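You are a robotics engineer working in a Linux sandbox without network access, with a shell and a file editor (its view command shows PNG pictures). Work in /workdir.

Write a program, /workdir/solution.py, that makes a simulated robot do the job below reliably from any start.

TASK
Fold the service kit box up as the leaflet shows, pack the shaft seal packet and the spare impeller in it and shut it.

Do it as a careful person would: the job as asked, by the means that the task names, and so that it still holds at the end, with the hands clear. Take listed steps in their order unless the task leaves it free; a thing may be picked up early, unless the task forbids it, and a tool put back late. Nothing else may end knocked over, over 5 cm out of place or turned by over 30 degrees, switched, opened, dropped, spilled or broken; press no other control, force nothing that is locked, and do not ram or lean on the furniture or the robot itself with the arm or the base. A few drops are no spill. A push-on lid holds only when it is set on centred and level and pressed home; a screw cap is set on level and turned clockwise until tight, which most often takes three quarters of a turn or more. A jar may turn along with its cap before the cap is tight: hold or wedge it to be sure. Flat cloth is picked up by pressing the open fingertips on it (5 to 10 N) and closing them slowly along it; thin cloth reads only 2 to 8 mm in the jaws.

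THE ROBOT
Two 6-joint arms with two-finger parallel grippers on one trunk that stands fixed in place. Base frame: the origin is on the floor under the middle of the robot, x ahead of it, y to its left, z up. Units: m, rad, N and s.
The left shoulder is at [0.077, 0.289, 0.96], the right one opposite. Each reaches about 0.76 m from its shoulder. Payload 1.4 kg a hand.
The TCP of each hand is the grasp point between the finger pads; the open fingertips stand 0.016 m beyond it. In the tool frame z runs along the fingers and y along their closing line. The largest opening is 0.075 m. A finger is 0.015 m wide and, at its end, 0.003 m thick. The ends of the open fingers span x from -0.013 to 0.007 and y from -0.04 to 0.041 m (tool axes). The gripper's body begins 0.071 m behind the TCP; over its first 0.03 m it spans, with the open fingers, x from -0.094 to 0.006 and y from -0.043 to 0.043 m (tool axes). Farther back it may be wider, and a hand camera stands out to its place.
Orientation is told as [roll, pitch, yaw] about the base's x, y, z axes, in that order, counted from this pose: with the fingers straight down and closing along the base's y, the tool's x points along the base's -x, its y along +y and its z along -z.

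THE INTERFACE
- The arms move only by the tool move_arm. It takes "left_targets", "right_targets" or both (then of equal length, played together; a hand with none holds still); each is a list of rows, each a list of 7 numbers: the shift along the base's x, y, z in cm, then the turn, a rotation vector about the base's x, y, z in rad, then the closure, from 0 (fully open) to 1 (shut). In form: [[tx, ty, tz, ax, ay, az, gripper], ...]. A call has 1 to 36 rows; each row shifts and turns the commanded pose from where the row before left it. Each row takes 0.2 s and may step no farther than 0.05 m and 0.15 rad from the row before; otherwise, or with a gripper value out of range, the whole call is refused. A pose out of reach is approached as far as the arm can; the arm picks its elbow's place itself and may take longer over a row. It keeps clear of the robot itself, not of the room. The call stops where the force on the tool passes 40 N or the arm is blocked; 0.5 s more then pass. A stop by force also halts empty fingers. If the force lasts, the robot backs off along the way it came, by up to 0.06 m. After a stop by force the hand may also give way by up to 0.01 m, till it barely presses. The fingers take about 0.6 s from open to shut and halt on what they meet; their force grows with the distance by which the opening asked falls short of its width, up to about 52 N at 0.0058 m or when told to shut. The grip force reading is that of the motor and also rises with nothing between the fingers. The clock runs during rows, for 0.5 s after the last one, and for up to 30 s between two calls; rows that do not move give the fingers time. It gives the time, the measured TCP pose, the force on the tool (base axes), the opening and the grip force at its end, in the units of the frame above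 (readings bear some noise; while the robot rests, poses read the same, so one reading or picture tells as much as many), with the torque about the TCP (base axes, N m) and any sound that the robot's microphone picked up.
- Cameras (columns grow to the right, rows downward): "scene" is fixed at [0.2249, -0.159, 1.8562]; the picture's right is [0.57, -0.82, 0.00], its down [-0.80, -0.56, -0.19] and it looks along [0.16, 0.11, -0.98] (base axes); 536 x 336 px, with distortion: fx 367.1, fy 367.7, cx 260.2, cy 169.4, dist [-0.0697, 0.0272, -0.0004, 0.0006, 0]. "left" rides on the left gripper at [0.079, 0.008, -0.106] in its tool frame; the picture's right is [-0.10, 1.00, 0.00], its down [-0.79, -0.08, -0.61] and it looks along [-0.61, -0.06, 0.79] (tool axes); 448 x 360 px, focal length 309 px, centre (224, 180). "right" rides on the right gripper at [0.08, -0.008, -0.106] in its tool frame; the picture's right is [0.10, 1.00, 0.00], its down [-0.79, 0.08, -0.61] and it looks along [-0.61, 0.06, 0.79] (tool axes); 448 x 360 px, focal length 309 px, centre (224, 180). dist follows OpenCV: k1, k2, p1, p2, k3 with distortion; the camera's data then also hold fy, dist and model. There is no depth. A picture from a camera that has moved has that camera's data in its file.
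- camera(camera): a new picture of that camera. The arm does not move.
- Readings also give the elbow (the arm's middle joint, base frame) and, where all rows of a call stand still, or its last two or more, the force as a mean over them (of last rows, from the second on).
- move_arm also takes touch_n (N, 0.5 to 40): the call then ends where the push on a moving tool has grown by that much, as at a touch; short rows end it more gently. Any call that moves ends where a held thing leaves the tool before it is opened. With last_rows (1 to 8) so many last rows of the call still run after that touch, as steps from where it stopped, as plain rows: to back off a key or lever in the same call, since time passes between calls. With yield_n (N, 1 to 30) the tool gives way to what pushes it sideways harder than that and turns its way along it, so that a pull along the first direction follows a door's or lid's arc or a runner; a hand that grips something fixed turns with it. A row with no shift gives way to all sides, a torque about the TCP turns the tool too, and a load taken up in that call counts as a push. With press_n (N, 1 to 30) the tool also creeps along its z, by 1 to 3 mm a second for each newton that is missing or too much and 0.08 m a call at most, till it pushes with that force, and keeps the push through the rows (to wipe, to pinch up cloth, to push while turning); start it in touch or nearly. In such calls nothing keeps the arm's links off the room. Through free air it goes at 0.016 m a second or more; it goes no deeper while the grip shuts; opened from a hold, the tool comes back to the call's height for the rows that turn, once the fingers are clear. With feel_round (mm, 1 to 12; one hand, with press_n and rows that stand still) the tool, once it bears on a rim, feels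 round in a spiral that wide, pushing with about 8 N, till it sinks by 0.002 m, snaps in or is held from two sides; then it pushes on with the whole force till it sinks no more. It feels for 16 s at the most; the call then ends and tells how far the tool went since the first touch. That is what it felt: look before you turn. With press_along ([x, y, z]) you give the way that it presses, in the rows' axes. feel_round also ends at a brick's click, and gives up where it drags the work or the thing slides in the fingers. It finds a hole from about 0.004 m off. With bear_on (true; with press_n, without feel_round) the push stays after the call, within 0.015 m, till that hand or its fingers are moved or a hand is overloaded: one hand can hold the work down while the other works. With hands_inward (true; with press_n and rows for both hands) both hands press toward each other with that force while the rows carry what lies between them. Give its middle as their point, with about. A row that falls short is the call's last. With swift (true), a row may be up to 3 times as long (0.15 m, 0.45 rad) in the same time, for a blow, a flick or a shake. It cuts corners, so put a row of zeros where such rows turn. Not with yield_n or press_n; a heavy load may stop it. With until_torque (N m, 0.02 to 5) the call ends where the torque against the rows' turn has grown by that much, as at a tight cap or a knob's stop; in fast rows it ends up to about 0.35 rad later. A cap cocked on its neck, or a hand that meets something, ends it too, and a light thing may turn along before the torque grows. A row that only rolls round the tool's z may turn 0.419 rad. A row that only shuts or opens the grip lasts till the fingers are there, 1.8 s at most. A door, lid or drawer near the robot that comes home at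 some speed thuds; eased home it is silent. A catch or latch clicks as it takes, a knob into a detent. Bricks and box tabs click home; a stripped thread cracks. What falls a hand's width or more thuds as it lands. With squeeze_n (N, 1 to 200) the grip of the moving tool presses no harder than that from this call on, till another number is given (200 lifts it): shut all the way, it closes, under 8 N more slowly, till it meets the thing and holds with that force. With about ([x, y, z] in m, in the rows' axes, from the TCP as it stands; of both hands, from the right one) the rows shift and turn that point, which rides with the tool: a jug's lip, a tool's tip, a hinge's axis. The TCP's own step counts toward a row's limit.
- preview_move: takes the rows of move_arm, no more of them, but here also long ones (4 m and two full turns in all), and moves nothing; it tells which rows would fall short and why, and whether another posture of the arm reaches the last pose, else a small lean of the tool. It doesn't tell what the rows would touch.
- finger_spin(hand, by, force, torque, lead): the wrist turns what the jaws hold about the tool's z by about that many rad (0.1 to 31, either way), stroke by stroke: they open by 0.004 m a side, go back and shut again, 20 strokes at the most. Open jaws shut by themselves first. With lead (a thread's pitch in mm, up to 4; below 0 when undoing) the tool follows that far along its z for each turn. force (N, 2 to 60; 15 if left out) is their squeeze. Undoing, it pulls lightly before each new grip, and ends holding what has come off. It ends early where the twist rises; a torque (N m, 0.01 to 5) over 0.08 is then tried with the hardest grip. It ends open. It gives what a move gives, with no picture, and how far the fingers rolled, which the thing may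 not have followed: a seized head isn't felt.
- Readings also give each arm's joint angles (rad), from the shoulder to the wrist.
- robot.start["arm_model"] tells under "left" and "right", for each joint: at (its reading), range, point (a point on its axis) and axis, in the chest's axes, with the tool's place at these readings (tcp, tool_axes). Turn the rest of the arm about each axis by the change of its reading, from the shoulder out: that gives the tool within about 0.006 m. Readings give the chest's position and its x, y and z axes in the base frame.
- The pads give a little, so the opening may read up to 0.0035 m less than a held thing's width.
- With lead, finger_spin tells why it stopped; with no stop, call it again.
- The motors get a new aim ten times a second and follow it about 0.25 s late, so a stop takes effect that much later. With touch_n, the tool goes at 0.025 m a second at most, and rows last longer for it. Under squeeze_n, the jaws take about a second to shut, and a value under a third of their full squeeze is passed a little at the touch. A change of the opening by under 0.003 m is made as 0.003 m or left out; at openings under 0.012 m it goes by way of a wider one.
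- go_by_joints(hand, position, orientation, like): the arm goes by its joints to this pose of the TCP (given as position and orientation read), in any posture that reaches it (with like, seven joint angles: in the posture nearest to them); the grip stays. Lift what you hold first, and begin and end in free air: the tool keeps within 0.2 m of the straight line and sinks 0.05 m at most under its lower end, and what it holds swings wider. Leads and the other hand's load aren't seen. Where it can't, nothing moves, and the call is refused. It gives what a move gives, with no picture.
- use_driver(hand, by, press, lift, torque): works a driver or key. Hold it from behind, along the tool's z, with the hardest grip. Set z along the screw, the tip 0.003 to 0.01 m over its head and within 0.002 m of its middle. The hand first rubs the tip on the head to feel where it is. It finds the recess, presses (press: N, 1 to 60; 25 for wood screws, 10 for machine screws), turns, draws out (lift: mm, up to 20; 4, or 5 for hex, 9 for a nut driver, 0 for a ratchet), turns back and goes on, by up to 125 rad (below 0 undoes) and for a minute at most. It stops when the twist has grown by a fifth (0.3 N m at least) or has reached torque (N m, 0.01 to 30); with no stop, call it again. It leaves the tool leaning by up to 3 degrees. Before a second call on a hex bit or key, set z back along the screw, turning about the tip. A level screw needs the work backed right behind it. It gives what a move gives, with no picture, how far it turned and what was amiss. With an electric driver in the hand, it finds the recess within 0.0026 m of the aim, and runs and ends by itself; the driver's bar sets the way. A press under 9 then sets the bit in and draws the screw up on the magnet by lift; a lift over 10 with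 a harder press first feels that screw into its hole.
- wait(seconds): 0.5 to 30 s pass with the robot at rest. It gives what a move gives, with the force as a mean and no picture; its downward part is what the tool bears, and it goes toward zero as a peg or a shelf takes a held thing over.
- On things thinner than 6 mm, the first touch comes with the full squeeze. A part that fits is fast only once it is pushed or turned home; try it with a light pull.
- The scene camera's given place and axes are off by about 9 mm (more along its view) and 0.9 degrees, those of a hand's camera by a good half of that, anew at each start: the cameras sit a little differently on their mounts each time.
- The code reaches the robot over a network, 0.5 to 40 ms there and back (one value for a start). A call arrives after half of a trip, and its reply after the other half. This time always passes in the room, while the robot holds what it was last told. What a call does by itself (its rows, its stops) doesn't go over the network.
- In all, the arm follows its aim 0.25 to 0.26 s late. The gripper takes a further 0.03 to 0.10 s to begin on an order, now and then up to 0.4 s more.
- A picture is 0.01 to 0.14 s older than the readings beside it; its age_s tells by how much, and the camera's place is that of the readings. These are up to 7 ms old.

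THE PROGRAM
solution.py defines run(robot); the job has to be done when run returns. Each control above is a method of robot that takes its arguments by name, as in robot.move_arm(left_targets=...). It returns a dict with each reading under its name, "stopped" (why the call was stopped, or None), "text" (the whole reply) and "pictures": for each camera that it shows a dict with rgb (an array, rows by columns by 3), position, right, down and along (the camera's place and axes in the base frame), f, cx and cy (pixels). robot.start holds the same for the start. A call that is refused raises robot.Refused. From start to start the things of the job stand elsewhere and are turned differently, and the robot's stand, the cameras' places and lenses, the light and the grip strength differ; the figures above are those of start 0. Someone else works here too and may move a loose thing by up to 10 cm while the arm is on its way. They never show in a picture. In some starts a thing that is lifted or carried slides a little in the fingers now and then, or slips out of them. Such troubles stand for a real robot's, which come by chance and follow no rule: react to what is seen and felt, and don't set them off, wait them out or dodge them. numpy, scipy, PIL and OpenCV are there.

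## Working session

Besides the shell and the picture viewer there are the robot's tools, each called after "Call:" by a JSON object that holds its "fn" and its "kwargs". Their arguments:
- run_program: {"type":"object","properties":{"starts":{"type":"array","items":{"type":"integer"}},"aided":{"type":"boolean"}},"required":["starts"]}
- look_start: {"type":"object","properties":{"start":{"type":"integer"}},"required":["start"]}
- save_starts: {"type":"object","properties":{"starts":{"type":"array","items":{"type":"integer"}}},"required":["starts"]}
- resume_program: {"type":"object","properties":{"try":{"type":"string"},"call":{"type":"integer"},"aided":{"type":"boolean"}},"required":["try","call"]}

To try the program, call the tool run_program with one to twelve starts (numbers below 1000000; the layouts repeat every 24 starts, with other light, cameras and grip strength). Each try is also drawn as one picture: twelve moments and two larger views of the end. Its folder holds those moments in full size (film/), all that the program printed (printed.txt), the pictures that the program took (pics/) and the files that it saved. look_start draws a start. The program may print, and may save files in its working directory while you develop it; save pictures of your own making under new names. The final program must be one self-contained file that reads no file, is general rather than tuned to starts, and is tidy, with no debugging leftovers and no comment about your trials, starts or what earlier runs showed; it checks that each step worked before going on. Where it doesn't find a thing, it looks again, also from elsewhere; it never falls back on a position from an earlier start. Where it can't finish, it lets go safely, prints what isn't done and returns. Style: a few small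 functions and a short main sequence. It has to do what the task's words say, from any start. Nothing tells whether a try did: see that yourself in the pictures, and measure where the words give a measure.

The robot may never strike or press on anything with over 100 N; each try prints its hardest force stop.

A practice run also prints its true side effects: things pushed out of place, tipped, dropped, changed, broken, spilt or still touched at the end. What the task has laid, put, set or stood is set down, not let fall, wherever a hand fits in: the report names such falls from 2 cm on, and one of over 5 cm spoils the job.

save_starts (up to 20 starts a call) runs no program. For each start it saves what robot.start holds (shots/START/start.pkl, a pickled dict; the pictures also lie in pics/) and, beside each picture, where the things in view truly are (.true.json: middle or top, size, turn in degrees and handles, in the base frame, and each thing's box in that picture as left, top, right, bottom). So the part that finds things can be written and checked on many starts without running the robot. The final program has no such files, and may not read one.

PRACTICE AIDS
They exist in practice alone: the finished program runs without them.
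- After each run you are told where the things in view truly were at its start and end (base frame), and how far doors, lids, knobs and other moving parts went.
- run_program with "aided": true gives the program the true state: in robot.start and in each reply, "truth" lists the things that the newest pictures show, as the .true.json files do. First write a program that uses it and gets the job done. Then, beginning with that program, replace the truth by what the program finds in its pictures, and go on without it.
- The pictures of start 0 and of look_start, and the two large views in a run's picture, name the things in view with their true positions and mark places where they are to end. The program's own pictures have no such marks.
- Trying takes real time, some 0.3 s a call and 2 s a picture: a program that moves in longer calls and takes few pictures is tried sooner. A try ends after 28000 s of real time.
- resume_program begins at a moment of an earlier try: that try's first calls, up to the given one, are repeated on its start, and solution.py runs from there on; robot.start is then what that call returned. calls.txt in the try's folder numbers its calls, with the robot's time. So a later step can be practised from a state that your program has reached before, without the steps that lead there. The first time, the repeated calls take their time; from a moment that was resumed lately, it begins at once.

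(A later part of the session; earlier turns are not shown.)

```bash
cd /workdir/dev; cat p3.py
```

```text
from p2 import *
from collections import namedtuple
from itertools import product
from scipy.spatial.distance import cdist

# ---------------------------------------------------------------- choosing postures

# the force that holds the card down, how far a command may lead the hand, and the opening of shut, empty jaws
HOLD, MOST_GIVE, SHUT = 18, 118.0, 1.0
READY = {"left": vec(245, 420, 930), "right": vec(300, -330, 930)}


def rate(rig, name, tips, axes, force, opening=OPEN):
    """How well an arm follows each path (1 is comfortable, below 0 impossible), and where its balls pass.

    The robot's own guards watch the commanded posture, which a press leads far beyond the true one: both count.
    """
    shoulder = rig.arms[name].shoulder
    joints, margin = rig.joints_for(name, tips, axes)
    tcp, R, joint_axes, points = chain(shoulder, joints)
    lever = np.cross(joint_axes, (tcp + R @ TIP)[..., None, :] - points)
    lag = np.sum(lever * (force @ rig.axes.T)[..., None, :], -1) / STIFFNESS
    lag /= np.maximum(np.linalg.norm(np.sum(lever * lag[..., None], -2), axis=-1, keepdims=True) / MOST_GIVE, 1)
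    margin = np.min([margin, 0.03 + np.minimum(joints + lag - JOINT_LOW, JOINT_HIGH - joints - lag).min(-1),
                     5 * (0.25 - np.abs(lag).max(-1))], 0)
    joints = np.concatenate([joints, joints + lag], -2)
    balls = balls_of(shoulder, joints, np.tile(np.broadcast_to(opening, len(force)), 2)[:, None, None])
    camera = balls[..., :margin.shape[-1], 6, 2].min(-1) - TABLE - 45
    worst = np.min([margin.min(-1) / 0.15, rig.room(balls).min(-1) / 20, camera / 20], 0)
    return np.minimum(worst, 1) - 0.1 * np.abs(joints[..., 5]).max(-1), balls


def clearance(points, tips, axes, opening):
    """Distance from a hand in each pose to the nearest of the points."""
    local = np.einsum("...ki,...ij->...kj", points - tips[..., None, :], axes)
    x, y, back = local[..., 0], np.abs(local[..., 1]) - opening / 2, -local[..., 2]
    fingers = np.max([-back, x - 7, (-x - 6 - 1.1 * back) / 1.5, -x - 96, (y - 3 - 0.5 * back) / 1.1, y - 58], 0)
    return np.minimum(fingers, np.linalg.norm(local + TIP - BALLS[6], axis=-1) - 35).min(-1)


def postures(leans, step):
    """Tool axes with the fingers leaning in all directions and the camera on all sides, and their lean."""
    choices = list(product(leans, range(0, 360, step), range(0, 360, step)))
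    return np.array([leaning(toward, lean) @ upright(side) for lean, toward, side in choices]), np.array(choices)[:, 0]


def level_postures(leans, step):
    """Tool axes with both fingertips at one height, and their lean."""
    choices = list(product(leans, range(0, 360, step)))
    return np.array([leaning(side, lean) @ upright(side) for lean, side in choices]), np.abs(choices)[:, 0]


def panel_frame(rig, name, **angles):
    """Rotation and shift of a panel in the box frame, with some creases set to other angles."""
    values = [angles.get(n, rig.belief.angle(n)) for n in NAMES]
    rotations, shifts = fold_up(np.zeros(3), 0, values)[:2]
    return (rotations, shifts) if name is None else (rotations[NAMES.index(name)], shifts[NAMES.index(name)])


def raised_card(rig, *states, skip=None):
    """Outline points of the card that stand above the table, now and in the states to come."""
    points, kept = [], np.array(NAMES)[EDGE_PANEL] != skip
    for angles in ({},) + states:
        rotations, shifts = panel_frame(rig, None, **angles)
        points.append((np.einsum("nij,nj->ni", rotations[EDGE_PANEL], EDGE_POINT) + shifts[EDGE_PANEL])[kept][::3])
    points = np.concatenate(points)
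    return np.r_[points[points[:, 2] > 12], [-1000 * Z]]


# ways for one hand to keep the box still: fingertip places, tool axes, costs, the downward force, and the jaws' opening
Holds = namedtuple("Holds", "tips axes cost press opening")


def pins(rig, places, *states, opening=OPEN):
    """The fingertips press the card down: apart, they keep it from turning too; shut, they need less room."""
    axes, lean = level_postures(range(-36, 37, 12), 15) if opening == OPEN else postures((10, 22, 34), 30)
    tips, axes, lean = np.repeat(places, len(axes), 0), np.tile(axes, (len(places), 1, 1)), np.tile(lean, len(places))
    room = clearance(raised_card(rig, *states), tips, axes, opening)
    return Holds(tips + 6 * np.abs(axes[:, 2, :1]) * Z, axes, lean / 150 + np.maximum(1.5 - room / 6, 0), HOLD, opening)


def grips(rig, panels=("side+", "side-"), press=0, *states):
    """The jaws take a raised side wall or wing from above."""
    tips, axes, cost = [], [], []
    for panel in panels:
        card, flap = raised_card(rig, *states, skip=panel), FLAPS[panel]
        for slide, side, lean in product(np.linspace(-1.2, 1.2, 6) * flap.slides[-1], (90, 270), range(-30, 41, 10)):
            tips.append(flap.crease + slide * Y + (flap.length - 27) * Z)
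            axes.append(leaning(side, -lean) @ upright(side))
            cost.append(abs(lean) / 150 + max(2 - clearance(card, tips[-1], axes[-1], 50) / 5, 0))
    return Holds(np.array(tips), np.array(axes), np.array(cost), press, 0)


def hold_cost(rig, holds):
    """The holds' own costs, and those of pressing where the table does not back the card."""
    spread = holds.opening / 2 * holds.axes[:, :, 1]
    return holds.cost + holds.press / 300 * (rig.overhang(holds.tips + spread) + rig.overhang(holds.tips - spread))


def best_of(scores, places, count):
    """The highest scores in each neighbourhood of places."""
    group = np.unique(np.round(places / 20), axis=0, return_inverse=True)[1].ravel()
    order = np.argsort(-scores)
    return np.concatenate([order[group[order] == g][:count] for g in range(group.max() + 1)])


def gaps(postures, path):
    """For each posture of one arm, the least distance from it to the other arm along a path."""
    distance = cdist(postures.reshape(-1, 3), path.reshape(-1, 3)).reshape(len(postures), len(RADII), -1, len(RADII))
    return (distance.min(2) - RADII - RADII[:, None]).min((1, 2))


def share_out(rig, tips, axes, force, opening, cost, holds):
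    """Pick the working hand and one of its paths, and the other hand's hold."""
    best, brace = (-np.inf,), force[1] * [-0.5, -0.5, 0]
    for name in HANDS:
        work, a = rate(rig, name, tips, axes, force, opening)
        hold, b = rate(rig, other(name), holds.tips[:, None] + [0 * Z, 70 * Z, 0 * Z], np.stack([holds.axes] * 3, 1),
                       np.array([-holds.press * Z, 0 * Z, brace - holds.press * Z]),
                       vec(holds.opening, OPEN, holds.opening))
        work, hold = work - cost, hold - rig.vary(hold_cost(rig, holds))
        shortlist = best_of(hold, holds.tips, 30)
        for i in sorted(best_of(work, tips[:, 1], 20), key=lambda i: -work[i]):
            twist = np.abs(np.cross(tips[i] - holds.tips[shortlist, None], force)[..., 2]).max(-1) * (holds.opening > 0)
            total = work[i] + hold[shortlist] - np.maximum(twist - 75 - 3 * holds.opening, 0) / 200
            j, total = shortlist[total > best[0]], total[total > best[0]]
            if len(j):
                true, led = np.split(a[i], 2)
                gap = np.min([gaps(b[j, 0], true), gaps(b[j, 3], led), gaps(b[j, 5], led[1]) + 8], 0)
                total += np.interp(gap - 4 * min(rig.retries, 4), (-100, 23, 40), (-12.6, -0.3, 0))
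                k = total.argmax()
                best = max(best, (total[k], name, i, j[k]))
    print("share", round(best[0], 2), end=" ")
    return best[1:]


# ---------------------------------------------------------------- holding and moving the box

def lift_off(rig, name):
    """Let go and raise the hand."""
    arm = rig.arms[name]
    if arm.width == 0:
        rig.to(name, force=0 * Z)
        rig.jaws(name, min(arm.opening + 30, OPEN))
        rig.play(may_slip=True)
    rig.to(name, force=0 * Z)
    arm.point = TIP
    p = rig.at(name, commanded=True)[0]
    rig.to(name, p + max(np.clip(150 - p[2], 0, 30), 90 - p[2]) * Z, speed=100)


def withdraw(rig, *names):
    """Take the hands to their own sides."""
    for name in names:
        if np.linalg.norm(rig.arms[name].pose()[0] - READY[name]) > 25:
            lift_off(rig, name)
            rig.travel(name, rig.local(READY[name]), rig.axes.T @ leaning(0, 15) @ upright(180), width=OPEN)
            rig.play(may_slip=True)
        if name in rig.adrift:
            rig.resync(name)


def hover(rig, name, tip, axes, width=OPEN):
    rig.arms[name].point = TIP
    rig.travel(name, tip, axes, width)
    rig.stay(name)
    rig.play()


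def peer(rig, place, distance, sides, hands=HANDS):
    """Hover near a place, with a camera on one of its sides and turned toward it. Returns the hand."""
    choices = list(product(sides, (0, 12, 24)))
    tips = np.array([place + distance * heading(side) for side, _ in choices])
    axes = np.array([leaning(side, -lean) @ upright(side) for side, lean in choices])
    scores = []
    for name in hands:
        score, balls = rate(rig, name, tips[:, None], axes[:, None], np.zeros((1, 3)))
        gap = gaps(balls[:, 0], rig.arms[other(name)].balls())
        scores.append(score + np.minimum(gap / 10 - 3, 0) - np.array(choices)[:, 1] / 100)
    hand, i = np.unravel_index(rig.vary(np.array(scores)).argmax(), np.shape(scores))
    print("peer", hands[hand], round(scores[hand][i], 2), np.array(choices[i]))
    hover(rig, hands[hand], tips[i], axes[i])
    return hands[hand]


def approach(rig, name, tip, axes):
    """Hover at a place in the box frame and see exactly where the box is, from elsewhere if need be."""
    origin, inward = rig.origin, (rig.local(rig.arms[name].shoulder) - tip) * [1, 1, 0]
    for view in range(3):
        if view < 2:
            hover(rig, name, tip + view * (70 * Z + max(1 - 440 / np.linalg.norm(inward), 0) * inward), axes)
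        else:
            peer(rig, vec(0, 30, 170), 60, range(0, 360, 30), (name,))
        if rig.look(name) > 0.55:
            break
    else:
        raise Stuck("the box's outline is not to be seen")
    if np.linalg.norm(rig.origin - origin) > 35:
        raise Stuck("the box is not where it was")
    if view:
        hover(rig, name, tip, axes)


def take_hold(rig, name, holds, j):
    place = holds.tips[j]
    approach(rig, name, place + 80 * Z, holds.axes[j])
    if holds.opening == 0:
        rig.to(name, place + 45 * Z, width=50, speed=100)
        rig.to(name, place)
        rig.play()
        if not nip(rig, name, 25):
            raise Stuck("a wall was missed")
    else:
        rig.jaws(name, holds.opening)
        rig.to(name, place + 14 * Z, speed=100)
        rig.to(name, place, speed=25)
    rig.to(name, force=-min(holds.press, MOST_GIVE / rig.arms[name].give(Z)) * Z)
    rig.play()
    rig.debug("hold", name)


def find_box_again(rig):
    belief, turns = rig.belief, np.arange(-40, 41, 2)
    place, yaw, agrees = rig.overview("scene").find_box(belief.origin, belief.x[3] + turns, belief.angles, 160)
    print("again", place, yaw, round(agrees, 2))
    if agrees > 0.7 and np.linalg.norm((vec(*place[:2], yaw) - belief.pose) / POSE_SCALE) > 2:
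        belief.place_box(place, yaw)
        rig.use_box_frame()
    belief.loosen(6, 2)


def way_to(rig, pose):
    """The shift in the box frame and the turn that lead to a pose."""
    return rig.local(vec(*pose[:2], rig.origin[2])), pose[2] - rig.belief.x[3]


def slide_box(rig, pose, holds):
    """Take the box by a wall and slide it over the table to a pose, or as far toward it as one hand can go."""
    stages, best = [(0, 70), (0, 0), (0.5, 0), (1, 0), (1, 70)], (-np.inf,)
    for share, name in product((1, 0.7, 0.5, 0.3), HANDS):
        shift, twist = (share * part for part in way_to(rig, pose))
        tips = np.stack([holds.tips @ turn(Z, u * twist).T + u * shift + up * Z for u, up in stages], 1)
        axes = np.stack([turn(Z, u * twist) @ holds.axes for u, _ in stages], 1)
        score = rate(rig, name, tips, axes, np.zeros((5, 3)))[0] - rig.vary(holds.cost) + share / 2
        if score.max() > best[0]:
            best = score.max(), name, score.argmax(), shift, twist, tips
    _, name, j, shift, twist, tips = best
    print("slide", name, round(best[0], 2), holds.tips[j], shift, round(twist))
    take_hold(rig, name, holds, j)
    p0, R0 = rig.at(name)
    count = int(max(np.linalg.norm(tips[j, 3] - tips[j, 1]) / 10, abs(twist) / 3)) + 1
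    for u in np.arange(1, count + 1) / count:
        T = turn(Z, u * twist)
        rig.to(name, T @ holds.tips[j] + u * shift + 2 * Z, T @ holds.axes[j])
    rig.stay(name)
    rig.play()
    rig.debug("slid", name)
    p1, R1 = rig.at(name)
    turned = logm(R1 @ R0.T)[2] / DEG
    rig.belief.x[:2] += (rig.axes @ (p1 - turn(Z, turned) @ p0))[:2]
    rig.belief.x[3] += turned
    rig.belief.loosen(8, 4)
    rig.use_box_frame()
    lift_off(rig, name)
    rig.to(name, rig.at(name, commanded=True)[0] + 25 * Z, width=OPEN)
    rig.stay(name, 3)
    rig.play()
    rig.look(name)
    withdraw(rig, name)


DRAG_PLACES = np.array([[x, y, CARD] for x in (-60, 0, 60) for y in (-160, -105, -50, 0, 50, 105, 160, 240)]
                       + [[x, y, CARD] for x in (-112, 112) for y in (-50, 0, 50)])


def drag_blank(rig, pose, press=9):
    """Slide and turn the flat blank under the fingertips of both hands."""
    shift, twist = way_to(rig, pose)

    def moved(places, u):
        return places @ turn(Z, u * twist).T + u * shift

    stages = [(0, 70), (0, 0), (0.5, 0), (1, 0), (1, 70)]
    axes, lean = postures((5, 15, 25), 45)
    tips = np.stack([moved(DRAG_PLACES, u) + up * Z for u, up in stages], 1)
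    force = np.array([-press * Z * (up == 0) for _, up in stages])
    scores, balls, picks = [], [], []
    for name in HANDS:
        score, passed = rate(rig, name, np.repeat(tips[:, None], len(axes), 1),
                             np.broadcast_to(axes[:, None], (len(tips), len(axes), 5, 3, 3)), force, 0)
        picks.append((score - lean / 100).argmax(1))
        scores.append(rig.vary((score - lean / 100).max(1)) - rig.overhang(tips).max(1) / 8)
        balls.append(passed[np.arange(len(tips)), picks[-1]])
    apart = np.linalg.norm(balls[0][:, None, :, :, None] - balls[1][:, :, None], axis=-1)
    gap = (apart - RADII - RADII[:, None]).min((2, 3, 4))
    total = (scores[0][:, None] + scores[1] + np.minimum(gap / 12 - 3, 0)
             + np.minimum(cdist(DRAG_PLACES, DRAG_PLACES) / 300, 1))
    pair = np.unravel_index(total.argmax(), total.shape)
    print("drag", total[pair], DRAG_PLACES[list(pair)].ravel(), gap[pair])
    places = dict(zip(HANDS, DRAG_PLACES[list(pair)]))
    for name, i, pick in zip(HANDS, pair, picks):
        approach(rig, name, places[name] + 70 * Z, axes[pick[i]])
    for name, place in places.items():
        rig.to(name, place + 14 * Z, width=1)
        rig.to(name, place, speed=25)
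        rig.to(name, force=-press * Z)
    rig.play()
    before = np.array([rig.at(name)[0] for name in HANDS])
    count = int(max(np.linalg.norm(moved(p, 1) - p) for p in before) / 10) + 1
< truncated lines 310-414 >
...ror / vec(11, 11, 8) if s.normal is None else error @ s.normal * s.normal / 10
            more[name] *= min(1, 3 / max(np.linalg.norm(more[name]), 1e-6))
            rig.debug(f"swept {s.place} {more[name]}", name)
    rig.stay(name, rows_held)
    rig.play()
    rig.debug("held", name)


def slack_start(stations):
    return [stations[0]._replace(force=0 * Z)] + stations[1:]


def back_off(rig, name, stations):
    for s in stations[::-1]:
        rig.arms[name].point = s.point
        rig.to(name, s.place, s.axes, 0 * Z, s.opening)


def set_after(held):
    """The angle to which a crease springs back."""
    return 0.635 * held - 6


def jaws_across(out, side, lean, tilt):
    """Tool axes with the jaws closing across a crease; the fingers lean along it and tilt toward the free edge."""
    along = np.cross(out, Z)
    return turn(along, tilt) @ turn(out, lean) @ upright(bearing(along) + side)


def finger(out, axes, opening):
    """The fingertip that lies farther along `out`, in the tool frame."""
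    return TIP + np.sign(out @ axes[:, 1]) * opening / 2 * Y


# a point on its crease, the direction to its free edge, its length, the force that bends it there, the share of that
# force that it needs near upright, places along it, and the angle at which it rests
Flap = namedtuple("Flap", "crease out length bend share slides rest", defaults=[0])
FLAPS = {"flap": Flap(FLAP * Y, Y, 44.7, 4.2, 0.62, (-35, 0, 35)),
         "front": Flap(-END * Y, -Y, 109.2, 2.3, 1, (-12, 0, 12))}
for _m, _tag in ((1, "+"), (-1, "-")):
    FLAPS["side" + _tag] = Flap(_m * SIDE * X, _m * X, 53.5, 3.7, 1, (-40, -20, 0, 20, 40))
    FLAPS["wing" + _tag] = Flap(_m * WING * X + 215 * Y, _m * X, 45.5, 4.2, 0.78, (-20, -8, 4))
EDGE_PUSH, CARRIED = 8.3, 0.72


def hook_choices(flap):
    """Places along the crease, sides for the camera, leans and tilts, with their costs."""
    choices = list(product(flap.slides, (0, 180), range(-24, 25, 6), (-8, -18, -28)))
    return choices, [(lean / 35) ** 2 + abs(slide) / 300 + tilt / 100 for slide, _, lean, tilt in choices]


def hook_route(flap, angles, slide, side, lean, tilt):
    """The outer finger at the flat flap's edge, and then behind the flap at each of the angles."""
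    crease, out, length, bend, share, _, rest = flap
    crease = crease + slide * np.abs(np.cross(out, Z)) + 6 * abs(np.sin(lean * DEG)) * Z
    axes = jaws_across(out, side, lean, -7)
    stations = [Station(crease + length * out, axes, OPEN, finger(out, axes, OPEN), -out, -3 * Z - EDGE_PUSH * out)]
    for angle in angles:
        now, opening = np.interp(angle, (70, 125), (-7, tilt)), np.interp(angle, (60, 100), (OPEN, 26))
        T, axes = turn(np.cross(out, Z), angle), jaws_across(out, side, lean, now)
        overlap = np.interp(angle, (35, 55, 85, 100, 135), (11, 8, 13, 13, 9))
        place = T @ (length * out - CARD / 2 * Z - overlap * turn(np.cross(out, Z), max(90 - angle + now, 0)) @ out)
        place[2] = max(2, place[2] + CARD / 2)
        most = np.interp(angle, (35, 70, 85, 108), (1, share, share, 1))
        push = bend * np.clip((angle - rest) / (0.575 * rest + 10), 0, most)
        normal, force = T @ Z if angle < 50 else None, push * T @ (Z - np.interp(angle, (35, 70), (1, 0)) * out)
        stations.append(Station(crease + place, axes, opening, finger(out, axes, opening), normal, force))
    return stations


def lift_edge(rig, name, flap, edge, axes, effort):
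    """Press a finger's pad against a flat flap's edge and carry the edge up by friction.

    Returns how far from the crease the finger ends: one that has slipped over the edge is much nearer.
    """
    holder, out = other(name), flap.out
    held, press = rig.arms[holder].force @ rig.axes, effort * min(EDGE_PUSH, 3.2 * flap.bend)
    rig.to(name, edge + 9 * out + 16 * Z, axes, speed=100)
    rig.stay(name)
    rig.to(name, edge + 9 * out, speed=25)
    rig.to(name, force=-4 * Z)
    rig.to(name, edge, force=-4 * Z - 6 * out, speed=15)
    rig.to(holder, force=held + 2 * out)
    rig.stay(name, 2)
    rig.play()
    rig.debug("at edge", name)
    if (edge - rig.at(name)[0]) @ out > 14:
        rig.to(name, edge + 9 * out, force=0 * Z)
        rig.play()
        raise Stuck("a flap's edge was not felt")
    crease = rig.at(name)[0] * [1, 1, 0] + edge[2] * Z - flap.length * out
    rig.to(name, force=-2 * Z - press * out)
    rig.to(holder, force=held + (press - 4.5) * out)
    for angle in np.r_[0:18:2, 18:40:3]:
        T, up, inward = turn(np.cross(out, Z), angle), min(0.08 + angle / 16.5, 1), min(1.18 - angle / 90, 1)
        rig.to(name, crease + flap.length * T @ out, force=T @ (up * flap.bend * Z - inward * press * out))
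    rig.stay(name, 2)
    rig.play()
    along, short = (rig.at(name)[0] - crease) @ T @ np.stack([out, -Z], 1)
    rig.debug(f"lifted {along:.0f} {short:.0f}", name)
    if along > CARRIED * flap.length:
        if short > 7:
            rig.to(name, force=rig.arms[name].force @ rig.axes + min((short - 3) / 9, 1.3) * T @ Z)
            rig.play()
        rig.call("wait", seconds=2.5)
        rig.debug("dwelt", name)
    rig.to(name, force=np.zeros(3))
    rig.to(holder, force=held)
    rig.to(name, crease + (flap.length + 12) * out + 38 * Z)
    return along


def lift_flap(rig, name, flap, choice):
    """Raise a flap's edge far enough for a finger to get behind it, and put the finger there."""
    edge, = hook_route(flap, (), *choice)
    rig.arms[name].point = edge.point
    if flap.rest > 8:
        rig.to(name, edge.place + 12 * flap.out + 75 * Z)
    else:
        _, side, lean, _ = choice
        for tilt, share, effort in ((-7, 0, 1.04), (-4, 0, 1.11), (-8, 1, 1.11), (-5, 1, 1.16), (-10, 0, 1.2)):
            axes = jaws_across(flap.out, side, lean - 6 * share * np.sign(lean), tilt)
            along = lift_edge(rig, name, flap, edge.place, axes, effort)
            if along > min(CARRIED * flap.length, flap.length - 26):
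                break
        if along <= CARRIED * flap.length:
            raise Stuck("a flap could not be lifted")
    rig.to(name, edge.place + 12 * flap.out + 2 * Z, edge.axes)
    rig.play()
    rig.debug("released", name)


def bear_down(rig, name, station, depth):
    """Press ever harder till the finger has sunk by the given depth, and hold it there."""
    way = unit(station.force / np.linalg.norm(station.force) - Z)
    rig.to(name, force=8 * way)
    rig.stay(name, 3)
    rig.play()
    start, force, sunk = rig.at(name)[0], 8, 0
    for _ in range(25):
        force = np.clip(force + np.clip((depth - sunk) / 4, -1, 1.5), 8, 20)
        rig.to(name, start + sunk * unit(station.force), force=force * way)
        rig.stay(name)
        rig.play()
        sunk = (rig.at(name)[0] - start) @ unit(station.force)
        rig.debug(f"bear {force:.1f} {sunk:.1f}", name)
        if sunk > depth - 1:
            break
    rig.to(name, force=(force - 3) * way)
    rig.stay(name, 15)
    rig.play()
    rig.debug("held", name)


def fold_flap(rig, panel, holds, over, least):
    """Lift a flap's edge, hook the finger behind it, carry it past upright and hold it till the crease has set."""
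    children = [child for child in NAMES if PANELS[child][0] == panel]
    if rig.retries:
        for child in children:
            rig.belief.expect(child, rig.belief.angle(child), 18)
        if review(rig, panel) > least + 2:
            return
    flap = FLAPS[panel]._replace(rest=max(rig.belief.angle(panel), 0))
    choices, cost = hook_choices(flap)
    name, choice = team_up(rig, choices, lambda *c: hook_route(flap, (60, min(100, over), over), *c), cost, holds)
    lift_flap(rig, name, flap, choice)
    for child in children:
        rig.belief.expect(child, -28 if "ear" in child else 24, 10)
    if panel.startswith(("side", "wing")):
        stations = hook_route(flap, np.linspace(15, 138, 13), *choice)[1:]
        sweep(rig, {name: slack_start(stations)}, 0, 0)
        bear_down(rig, name, stations[-1], (10.5 if "side" in panel else 5) + 4 * (flap.rest > 70))
    else:
        flap = flap._replace(length=min(flap.length, 97))
        stations = hook_route(flap, np.arange(over, 10, -11)[::-1], *choice)[1:]
        sweep(rig, {name: slack_start(stations)})
    back_off(rig, name, stations[5:])
    inspect(rig, name, panel, set_after(over), least)


BASE_PLACES = np.array([[x, y, CARD] for x in range(-40, 41, 20) for y in range(-60, 61, 20)])
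LID_PLACES = np.array([[x, y, CARD] for x in range(-60, 61, 20) for y in (165, 185, 205, 220, 235)])
WING_HOLDS = np.array([[x, y, CARD] for x in (10, -10, -30) for y in (197, 215, 233)])


def nip(rig, name, squeeze=20):
    """Shut the jaws and tell whether they hold a single sheet of card."""
    rig.jaws(name, 0)
    rig.play(squeeze_n=squeeze)
    rig.debug("nipped", name)
    return 1 < rig.arms[name].opening < 4.5


def fold_ear(rig, m, n, holds):
    """Take an ear by its upper edge, swing it in past square and hold it till its crease has set."""
    wall, panel = "side" + "+-"[m < 0], ("front" if n < 0 else "back") + " ear" + "+-"[m < 0]

    def route(side, lean, early, count=5):
        # with the camera ahead, a leaning finger has to keep its back off the side wall
        stations, spot = [], vec(126, EAR + 37, CARD / 2) + max(lean, 0) * (side == 0) * vec(0.2, 0.35, 0)
        for k, angle in enumerate(np.linspace(rig.belief.angle(panel) + early, 148, count)):
            R, t = panel_frame(rig, panel, **{panel: angle, wall: min(rig.belief.angle(wall), 88)})
            toward = bearing(n * R[:, 1])
            stations.append(Station(R @ (spot * [m, n, 1]) + t, leaning(toward, lean) @ upright(toward + side),
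                                    0 if k else 60, TIP, None, 0 * Z))
        return stations

    if rig.retries and review(rig, panel) > 85:
        return
    choices = [choice for choice in product((0, 180), range(-24, 25, 6), (8, 22)) if choice[0] or choice[1] <= 12]
    name, choice = team_up(rig, choices, route, [(lean / 40) ** 2 + early / 200 for _, lean, early in choices], holds)
    first, *stations = route(*choice, 18)
    rig.to(name, first.place + 25 * Z, first.axes, width=66)
    rig.to(name, first.place)
    rig.play()
    if not nip(rig, name):
        raise Stuck("the " + panel + " was missed")
    for s in stations:
        rig.to(name, s.place, s.axes, 0.7 * Z)
    sweep(rig, {name: [stations[-1]._replace(force=0.7 * Z)] * 3}, 30)
    back_off(rig, name, stations[11:])
    inspect(rig, name, panel, set_after(148), 82)


FRONT_HOLDS = np.array([[x, y, CARD] for x in (-25, 0, 25) for y in (15, 30, 45, 55)])
# the angles of the front wall, its top and its inner wall; how far along that a finger pushes; how hard ahead and down
STAND_UP = [(22, 0, 0, 48, 0, 0), (28, 0, 0, 22, 0.2, 0), (36, 0, 0, 0, 1, 0), (48, 0, 0, -14, 2.2, -0.3),
            (62, 0, 0, -21, 3.4, 0), (77, 0, 0, -22, 4, 0.5), (90, 0, 0, -22, 4.2, 1)]
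LAY_OVER = [(40, 10, 0, 38, 0, 0), (52, 10, 0, 32, 0, 0), (64, 12, 0, 28, 0.6, 0), (76, 15, 0, 26, 1.4, 0),
            (88, 20, 2, 26, 2.2, 0.5), (90, 32, 5, 26, 2.6, 2), (90, 46, 7, 26, 2.6, 3), (90, 60, 8, 26, 2.6, 4),
            (90, 74, 9, 26, 2.6, 4)]
# the same, and how far the other finger stands off the upright wall
ROLL_IN = [(90, 78, 9, 26, 2.5, 3, 13), (90, 80, 9, 26, 4.5, 3, 6), (90, 82, 9, 26, 5.5, 3, 0),
           (90, 84, 9, 26, 5.5, 3, 0), (90, 88, 10, 26, 5, 4.5, 0), (90, 90, 14, 28, 4, 5.5, 0),
           (90, 90, 22, 30, 3, 6, 0), (90, 90, 32, 32, 2, 6, 0), (90, 90, 42, 35, 1, 5.5, 0),
           (90, 90, 50, 39, 0, 5, 0), (90, 90, 57, 43, 0, 4, 0), (90, 90, 62, 46, 0, 3, 0)]


def click_tabs(rig, name):
    """Pinch the rolled wall flat, wring the eased jaws down it till its tabs click, and press its top level."""
    arm = rig.arms[name]
    for squeeze in (15, 35, 45, 55):
        if arm.opening > 10:
            rig.jaws(name, 0)
            rig.stay(name, 5)
            rig.play(may_slip=True, squeeze_n=squeeze)
            rig.debug("pinched", name)
    if arm.opening > 10:
        raise Stuck("the inner wall does not go down")
    arm.point, arm.aim, flat = TIP, arm.joints, arm.opening
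    wall, axes = rig.at(name)[0] * [1, 1, 0], rig.at(name)[1]

    def pinch(width):
        rig.to(name, force=0 * Z)
        rig.jaws(name, 13)
        rig.to(name, wall + 16 * Z, axes, force=2 * Z)
        rig.play(may_slip=True, squeeze_n=200)
        rig.jaws(name, width)
        rig.stay(name, 4)
        rig.play(may_slip=True)
        rig.debug("eased", name)

    for ease in (0.8, 1.1, 0.6, 0.8, 1.4, 0.4):
        if rig.clicks < 2:
            pinch(flat + ease)
            rig.to(name, force=-15 * Z)
            for twist in (7, -7, 7, 0):
                rig.to(name, R=turn(Y, twist) @ axes)
            rig.play(may_slip=True)
            rig.debug("slid", name)
            pinch(flat - 1)
    rig.to(name, force=0 * Z)
    rig.jaws(name, 26)
    rig.play(may_slip=True, squeeze_n=30)
    rig.to(name, wall + 72 * Z)
    rig.jaws(name, 2)
    rig.to(name, wall + 57 * Z + Y, speed=25)
    rig.to(name, force=-16 * Z)
    rig.stay(name, 15)
    rig.play()
    rig.debug("topped", name)
    if rig.clicks < 2:
        raise Stuck("the tabs did not click")


def on_inner_wall(rig, slide, side, lean, front, top, inner, radius, ahead, down, clear=np.inf):
    """The back of one finger on the inner wall, with the other finger before the front wall."""
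    R, t = panel_frame(rig, "inner", front=front, top=top, inner=inner)
    place, normal = R @ vec(slide, -136.5 - radius, 0) + t, R[:, 2]
    axes = jaws_across(-Y, side, lean, np.interp(top + inner, (90, 140), (-20, 0)))
    opening = np.clip(place[1] + END + 6 + clear, 0, 60)
    back = np.array([[0, 0, 0], [0, 3, 0], [0, 7.5, -13]]) * [1, np.sign(axes[1, 1]), 1] @ axes.T
    place = place - (back @ normal).max() * normal
    return Station(place, axes, opening, finger(Y, axes, opening), None, vec(0, ahead, -down))


def roll_front(rig, holds):
    """Push the front wall upright, roll its inner wall over the ears and squeeze the two till the tabs click."""
    def route(slide, side, lean, steps=(STAND_UP[0], STAND_UP[-1], LAY_OVER[4], ROLL_IN[4], ROLL_IN[-1])):
        return [on_inner_wall(rig, slide, side, lean, *step) for step in steps]

    choices = list(product((-15, 0, 15), (0, 180), range(-24, 25, 6)))
    cost = [(lean / 35) ** 2 + abs(slide) / 300 for slide, _, lean in choices]
    name, choice = team_up(rig, choices, route, cost, holds)
    rig.jaws(name, 60)
    rig.to(other(name), force=rig.arms[other(name)].force @ rig.axes - 2 * Y)
    sweep(rig, {name: route(*choice, STAND_UP)}, 12)
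    back_off(rig, name, route(*choice, STAND_UP[1:]))
    sweep(rig, {name: route(*choice, LAY_OVER)}, 0, 0)
    sweep(rig, {name: route(*choice, ROLL_IN)}, 2)
    for panel in ("top", "inner"):
        rig.belief.expect(panel, 90, 20)
    rig.belief.expect("front", 90, 5)
    click_tabs(rig, name)
    withdraw(rig, name, other(name))
```

```bash
cd /workdir/dev; cat p2.py
```

```text
from p1b import *
import re
from itertools import product
from scipy.spatial.distance import cdist
TRUNK = np.array([[x, y, z] for x in (-30, 165) for y in (-400, 400) for z in (802, 862)], float)
POSE_SCALE = vec(14, 14, 4)
FELL_SHORT = re.compile(r"(left|right) hand out of reach[^(]*\(row (\d+):[^)]*short by ([\d.]+) m")
BULGES = np.random.default_rng(0).normal(size=(240, 6)) * np.linspace(0, 0.45, 240)[:, None]


# ---------------------------------------------------------------- moving

class Rig:
    """The robot: moves are queued for each hand, in the box frame, and then played together."""

    def __init__(self, robot):
        self.robot = robot
        self.belief = Belief(robot.start)
        self.arms = self.belief.arms
        self.origin, self.axes = np.zeros(3), np.eye(3)
        self.adrift, self.items, self.packed, self.clicks, self.jolts, self.retries = set(), {}, {}, 0, 0, 0
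        self.table = self.table_depth = self.leaflet = self.vantage = None
        self.leaflet_distance, self.leaflet_lean = np.full(GRID.shape[:2], 999.0), np.zeros(3)
        self.scene_shift = np.zeros(3)
        self.hidden_at_start = self.hidden(View(robot.start["pictures"]["scene"]))

    def vary(self, cost):
        """Costs with some noise on them after a setback, so that another way is tried."""
        return cost + 0.07 * min(self.retries, 5) * np.random.default_rng(self.retries).normal(size=np.shape(cost))

    def use_box_frame(self):
        self.origin, self.axes = self.belief.origin, self.belief.axes

    def at(self, name, commanded=False):
        """Place and axes of the hand's working point in the box frame."""
        arm = self.arms[name]
        p, R = arm.pose(arm.aim if commanded else None)
        return (p - self.origin) @ self.axes, self.axes.T @ R

    def to(self, name, p=None, R=None, force=None, width=None, speed=60, spin=30):
        """Queue a straight move of the working point; what is left out stays as it is."""
        arm = self.arms[name]
        p0, R0 = self.at(name, commanded=True)
        force0, width0 = arm.force @ self.axes, arm.width
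        shift = np.zeros(3) if p is None else p - p0
        rotation = np.zeros(3) if R is None else logm(R @ R0.T)
        more = np.zeros(3) if force is None else force - force0
        seconds = np.linalg.norm([shift / speed, rotation / (spin * DEG), more / 15], axis=1).max()
        count = max(1, int(np.ceil(seconds / 0.2)))
        for u in np.arange(1, count + 1) / count:
            arm.reach(self.origin + self.axes @ (p0 + u * shift), self.axes @ expm(u * rotation) @ R0,
                      self.axes @ (force0 + u * more), width0 if width is None else width0 + u * (width - width0))

    def stay(self, name, count=1):
        self.arms[name].queue(np.zeros(6), count)

    def jaws(self, name, width):
        """Queue a row that only works the jaws, which lasts till they are there."""
        self.stay(name)
        self.arms[name].width = width
        self.stay(name, 2)

    def room(self, balls):
        """How far the balls of an arm keep from the robot's trunk and from the leaflet."""
        x, y, z = np.moveaxis(balls[..., :10, :], -1, 0)
        trunk = np.hypot(np.maximum(x - 165, 0), np.maximum(np.abs(z - 832) - 30, 0))
        shoulder = np.sqrt((x - 60) ** 2 + (np.abs(y) - 300) ** 2 + (z - 968) ** 2) - 68
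        below = balls[..., :10, :] - (z[..., None] - TABLE) * self.leaflet_lean
        leaflet = 0.9 * lookup(self.leaflet_distance, below, 999)
        return (np.min([trunk, shoulder, leaflet], 0) - RADII[:10]).min(-1)

    def travel(self, name, p, R, width=None):
        """Queue a move through free air, joint by joint, bent as needed to keep high and clear of everything."""
        arm = self.arms[name]
        start = arm.aim + arm.slack(arm.aim)
        goal = solve(arm.shoulder, self.origin + self.axes @ (p - R @ arm.point), self.axes @ R)[0]

        def path(bulge, count):
            u = np.linspace(0, 1, count + 1)[:, None]
            return start + u * (goal - start) + 4 * u * (1 - u) * bulge[..., None, :]

        joints = path(BULGES, 14)
        balls = balls_of(arm.shoulder, joints, arm.opening)
        fixed = self.arms[other(name)].balls().reshape(-1, 3)
        card = self.belief.outline()[::5]
        card = card[card[:, 2] > TABLE + 20]
        gaps = cdist(balls.reshape(-1, 3), np.r_[fixed, card]) - np.r_[RADII, RADII, np.zeros(len(card))]
        room = np.concatenate([gaps.min(1).reshape(balls.shape[:-1]) - RADII, balls[..., 2] - RADII - TABLE - 50,
                               self.room(balls)[..., None],
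                               300 * np.minimum(joints - JOINT_LOW, JOINT_HIGH - joints)], -1)
        wanted = np.minimum(np.minimum(room[0, 0], room[0, -1]) - 3, 35)
        bulge = BULGES[(np.maximum(wanted - room, 0).max(1).sum(1) + 15 * np.linalg.norm(BULGES, axis=1)).argmin()]
        tcp, axes = chain(arm.shoulder, path(bulge, 24))[:2]
        pace = np.maximum(np.linalg.norm(np.diff(tcp, axis=0), axis=1) / 42,
                          np.linalg.norm(logm(axes[1:] @ axes[:-1].swapaxes(1, 2)), axis=1) / 0.125)
        for tcp, axes in zip(*chain(arm.shoulder, path(bulge, int(24 * pace.max()) + 1)[1:])[:2]):
            arm.reach(tcp + axes @ arm.point, axes, np.zeros(3), arm.width if width is None else width)

    def play(self, may_slip=False, **options):
        """Send what is queued. With `may_slip`, the hands go on to their goals when card slides out of the jaws."""
        moving = {name: arm for name, arm in self.arms.items() if arm.rows}
        count = max((len(arm.rows) for arm in moving.values()), default=0)
        for name, arm in moving.items():
            self.stay(name, count - len(arm.rows))
        for first in range(0, count, 36):
            parts = {name: arm.rows[first:first + 36] for name, arm in moving.items()}
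            targets = {name + "_targets": [row for row, _ in part] for name, part in parts.items()}
            reply = self.call("move_arm", **targets, **options)
            if reply["stopped"]:
                return self.after_stop(reply["stopped"], may_slip)
            for hand, row, metres in FELL_SHORT.findall(reply["text"]):
                self.adrift.add(hand)
                rest = [r[:6] for arm in moving.values() for r, _ in arm.rows[first + int(row):]]
                if float(metres) > 0.02 or np.any(rest):
                    for name, arm in moving.items():
                        arm.rewind(([arm.done] + [state for _, state in parts[name]])[int(row) - (name == hand)])
                    raise Stuck("a move fell short")
            for name, arm in moving.items():
                arm.done = parts[name][-1][1]
        for arm in moving.values():
            arm.rows = []

    def after_stop(self, why, may_slip):
        self.jolts += "force on the tool" in why
        resumed = may_slip and ("held thing" in why or "force on the tool" in why and self.jolts < 3)
        for name, arm in self.arms.items():
            goal, force = self.at(name, commanded=True), arm.force @ self.axes
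            arm.rest()
            self.adrift.add(name)
            if resumed:
                self.to(name, *goal, force)
        if not resumed:
            raise Stuck("a move was cut short: " + why)
        self.play(may_slip)

    def resync(self, name):
        """In free air, make the commanded pose a known one again."""
        arm = self.arms[name]
        tcp, R = chain(arm.shoulder, arm.joints)[:2]
        orientation = Rotation.from_matrix(R @ upright(180).T).as_euler("xyz")
        arm.rest()
        self.adrift.discard(name)
        self.call("go_by_joints", hand=name, position=list(tcp / 1000), orientation=list(orientation))

    def call(self, control, **arguments):
        try:
            return self.note(getattr(self.robot, control)(**arguments))
        except self.robot.Refused as refusal:
            for name, arm in self.arms.items():
                arm.rewind(arm.done)
                self.adrift.add(name)
            raise Stuck(f"a call was refused: {refusal}")

    def note(self, reply):
        for name, arm in self.arms.items():
            if name + "_position" in reply:
                arm.read(reply)
        self.clicks += reply.get("text", "").count("click")
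        return reply

    def picture(self, camera):
        return self.call("camera", camera=camera)["pictures"][camera]

    def hidden(self, view):
        """The pixels that show the robot itself."""
        return covered(view, [TRUNK] + [hull for arm in self.arms.values() for hull in hand_hulls(arm)], 4)

    def overview(self, camera, picture=None, hidden=True):
        picture = picture or self.picture(camera)
        if camera == "scene":
            view = View(picture, 1000 * np.array(picture["position"]) + self.scene_shift)
        else:
            view = self.belief.hand_view(camera, picture)
        bare = None if self.table is None else self.table & ~self.box_cells(view.position) & ~self.leaflet
        return Overview(view, self.belief.origin[2], hidden & self.hidden(view), bare)

    def box_cells(self, *eye):
        return silhouette(box_hulls(vec(*self.belief.x[:2], TABLE), self.belief.x[3], self.belief.angles), *eye)

    def overhang(self, points):
        """By how much points in the box frame are too near the table's edge to be pressed on."""
        return np.maximum(15 - lookup(self.table_depth, self.origin + points @ self.axes.T), 0)

    def local(self, points):
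        """From the base frame to the box frame."""
        return (points - self.origin) @ self.axes

    def search(self, name, picture, turns, within):
        yaws = self.belief.x[3] + np.arange(-turns, turns + 1, 2)
        return self.overview(name, picture).find_box(self.belief.origin, yaws, self.belief.angles, within)

    def look(self, name, picture=None):
        """Refresh the belief from this hand's camera. If the box is not as expected, search for it round about."""
        picture, belief = picture or self.picture(name), self.belief
        share = belief.see_box(name, picture)
        if share < 0.68:
            place, yaw, agrees = self.search(name, picture, 30, 130)
            if agrees > 0.7:
                kept = belief.x.copy(), belief.cov.copy(), share
                belief.place_box(place, yaw)
                share = belief.see_box(name, picture)
                jump = np.linalg.norm((belief.pose - kept[0][[0, 1, 3]]) / POSE_SCALE)
                print("search", round(kept[2], 2), round(share, 2), round(jump, 1))
                if share < max(kept[2], 0.55) + np.interp(jump, (1.5, 3), (0, 0.14)):
                    belief.x[:], belief.cov, share = kept
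        self.use_box_frame()
        return share

    def joints_for(self, name, p, R):
        """Joint angles and reach margin for poses of the fingertips in the box frame."""
        return solve(self.arms[name].shoulder, self.origin + (p - R @ TIP) @ self.axes.T, self.axes @ R)


def leaning(toward, degrees):
    """The turn that makes fingers that point down point toward a heading."""
    return turn(np.cross(heading(toward), Z), degrees)


def fit_arm(rig, name, shots):
    """Fit the belief to pictures with their joint angles, beginning with each in turn, and keep the best fit.

    Returns the share of the outlines that agrees with it.
    """
    belief, arm = rig.belief, rig.arms[name]
    belief.see_fingertips(name, [picture for picture, _ in shots])
    prior, fits = (belief.x.copy(), belief.cov), []
    for first, guided in product(range(len(shots)), (False, True)):
        belief.x[:], belief.cov = prior
        shares = []
        for picture, arm.joints in shots[first:] + shots[:first]:
            guess = None
            if guided and not shares:
                place, yaw, _ = rig.search(name, picture, 12, 70)
                guess = vec(*place[:2], yaw)
            shares.append(belief.see_box(name, picture, guess))
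        fits.append((np.mean(shares), belief.x.copy(), belief.cov))
    print("fits", np.array([100 * fit[0] for fit in fits]).round())
    agrees, belief.x[:], belief.cov = max(fits, key=lambda fit: fit[0])
    arm.joints = shots[-1][1]
    rig.use_box_frame()
    return agrees


def calibrate(rig, name):
    """Look at the flat blank from several postures to learn where this arm and its camera truly are."""
    axes = np.array([leaning(toward, lean) @ upright(side) for lean in (10, 28)
                     for toward in range(0, 360, 45) for side in range(0, 360, 30)])
    sight = axes @ rig.arms[name].mount[1][:, 2]

    def usable(spot):
        places = vec(*spot, 110) - 40 * axes[:, :, 2] * [1, 1, 0]
        joints, margin = rig.joints_for(name, places, axes)
        room = rig.room(balls_of(rig.arms[name].shoulder, joints, OPEN))
        on_blank = np.linalg.norm((places + 90 * sight - 50 * Y) * [1, 0.6, 0], axis=1) < 150
        fine = (margin > 0.12) & (np.abs(joints[:, 5]) < 1.4) & (room > 30) & on_blank
        return min(fine.sum(), 40) - np.linalg.norm(spot) / 10, places[fine], axes[fine], joints[fine]

    spots = product(range(-180, 61, 60), range(-160, 81, 40))
    options = [option for option in map(usable, spots) if len(option[1]) > 4]
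    if not options:
        raise Stuck(f"the blank is out of the {name} arm's reach")
    _, places, axes, joints = max(options, key=lambda option: option[0])
    wrists = joints[:, 3:] * [1, 1, 0.5]
    chosen = [np.linalg.norm(wrists - wrists.mean(0), axis=1).argmin()]
    while len(chosen) < 5:
        chosen.append(np.linalg.norm(wrists[:, None] - wrists[chosen], axis=2).min(1).argmax())
    shots = []
    for i in chosen[:1] + sorted(chosen[1:], key=lambda i: joints[i, 5]):
        rig.travel(name, places[i], axes[i], width=OPEN)
        rig.stay(name)
        rig.play()
        shots.append((rig.picture(name), rig.arms[name].joints))
    if fit_arm(rig, name, shots) < 0.6:
        raise Stuck(f"the {name} hand's camera does not find the blank")
```

```bash
cd /workdir/dev; sed -n 308,416p p3.py
```

```text
    before = np.array([rig.at(name)[0] for name in HANDS])
    count = int(max(np.linalg.norm(moved(p, 1) - p) for p in before) / 10) + 1
    for u in np.arange(1, count + 1) / count:
        for name, place in zip(HANDS, before):
            drag = 0.35 * press * unit(moved(place, u + 0.01) - moved(place, u) + 1e-9)
            rig.to(name, moved(place, u), force=drag - press * Z, speed=200)
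    for name in HANDS:
        rig.stay(name, 2)
    rig.play()
    after = np.array([rig.at(name)[0] for name in HANDS])
    rig.debug(f"dragged {(after - moved(before, 1)).ravel()}")
    for name in HANDS:
        rig.to(name, force=-press * Z)
        rig.to(name, force=np.zeros(3))
        rig.to(name, rig.at(name, commanded=True)[0] + 70 * Z, speed=100)
        rig.to(name, width=OPEN)
        rig.stay(name, 4)
    rig.play()
    turned = bearing((after[0] - after[1]) @ turn(Z, bearing(before[0] - before[1])))
    rig.belief.place_box(rig.origin + rig.axes @ (after - before @ turn(Z, turned).T).mean(0), rig.belief.x[3] + turned)
    for name in HANDS:
        rig.look(name)
    withdraw(rig, *HANDS)


# ---------------------------------------------------------------- folding

# where a point of the hand is to be, the tool axes, the jaws' opening, that point, the way it pushes, and its force
Station = namedtuple("Station", "place axes opening point normal force")


def team_up(rig, choices, route, cost, holds):
    """Hold the box with one hand and bring the other over the start of the best route. Returns hand and choice."""
    def above(station):
        place = station.place * [1, 1, 0] + max(80, station.place[2] + 40) * Z
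        return station._replace(place=place, opening=OPEN, force=0 * Z)

    routes = [[above(r[0]), *r, above(r[-2])] for r in (route(*choice) for choice in choices)]
    tips = np.array([[s.place + s.axes @ (TIP - s.point) for s in r] for r in routes])
    axes = np.array([[s.axes for s in r] for r in routes])
    name, i, j = share_out(rig, tips, axes, np.array([s.force for s in routes[0]]),
                           np.array([s.opening for s in routes[0]]), rig.vary(cost), holds)
    print(name, choices[i], "hold", holds.tips[j], holds.axes[j, :, 2] * 10, holds.axes[j, :, 0] * 10)
    take_hold(rig, other(name), holds, j)
    rig.belief.loosen(2, 1.5)
    approach(rig, name, tips[i, 0], axes[i, 0])
    rig.vantage = tips[i, -1], axes[i, -1]
    return name, choices[i]


def measure(rig, name, panel):
    """Read a crease's angle in this hand's picture."""
    picture, belief = rig.picture(name), rig.belief
    expected = belief.angle(panel)
    belief.loosen(3, 1)
    for _ in range(2):
        belief.expect(panel, rig.overview(name, picture).find_angle(belief, panel), 6)
        print("coarse", belief.angle(panel), end=" ")
        if rig.look(name, picture) > 0.55:
            print("measure", panel, round(belief.angle(panel)))
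            return
        belief.expect(panel, expected, 6)
        belief.place_box(*rig.search(name, picture, 12, 50)[:2])
    raise Stuck(f"the {panel} is not to be seen")


def inspect(rig, name, panel, expected, least):
    """Check a crease from above the finished work, and withdraw both hands."""
    rig.belief.expect(panel, expected, 6)
    lift_off(rig, name)
    hover(rig, name, *rig.vantage)
    measure(rig, name, panel)
    withdraw(rig, name, other(name))
    if rig.belief.angle(panel) < least:
        raise Stuck(f"the {panel} does not stay folded")


def review(rig, panel):
    """Look along a crease and return its angle."""
    R, t = panel_frame(rig, panel)
    _, _, axis, outline = PANELS[panel]
    middle, axis = R @ vec(*np.mean(outline, 0), 0) + t, R @ axis
    above = middle * [1, 1, 0] + 140 * Z
    if abs(axis[2]) > 0.7:
        name = peer(rig, above, 0, range(0, 360, 30))
    else:
        name = peer(rig, above, 125, bearing(axis) + vec(-15, 0, 15, 165, 180, 195))
    measure(rig, name, panel)
    withdraw(rig, name, other(name))
    return rig.belief.angle(panel)


def sweep(rig, routes, rows_held=15, repeats=2):
    """Lead each hand through its stations.

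    A soft arm only keeps to its path if it is led by the card's resistance, so that push is corrected on the way.
    """
    more = {name: np.zeros(3) for name in routes}
    for k, stations in enumerate(zip(*(route + route[-1:] * repeats for route in routes.values()))):
        for name, s in zip(routes, stations):
            rig.arms[name].point = s.point
            rig.to(name, s.place, s.axes, s.force + more[name], s.opening, speed=40)
            rig.stay(name)
        rig.play(may_slip=True)
        for name, s in zip(routes, stations):
            error = (s.place - rig.at(name)[0]) * (k > 0)
            more[name] += error / vec(11, 11, 8) if s.normal is None else error @ s.normal * s.normal / 10
            more[name] *= min(1, 3 / max(np.linalg.norm(more[name]), 1e-6))
            rig.debug(f"swept {s.place} {more[name]}", name)
```

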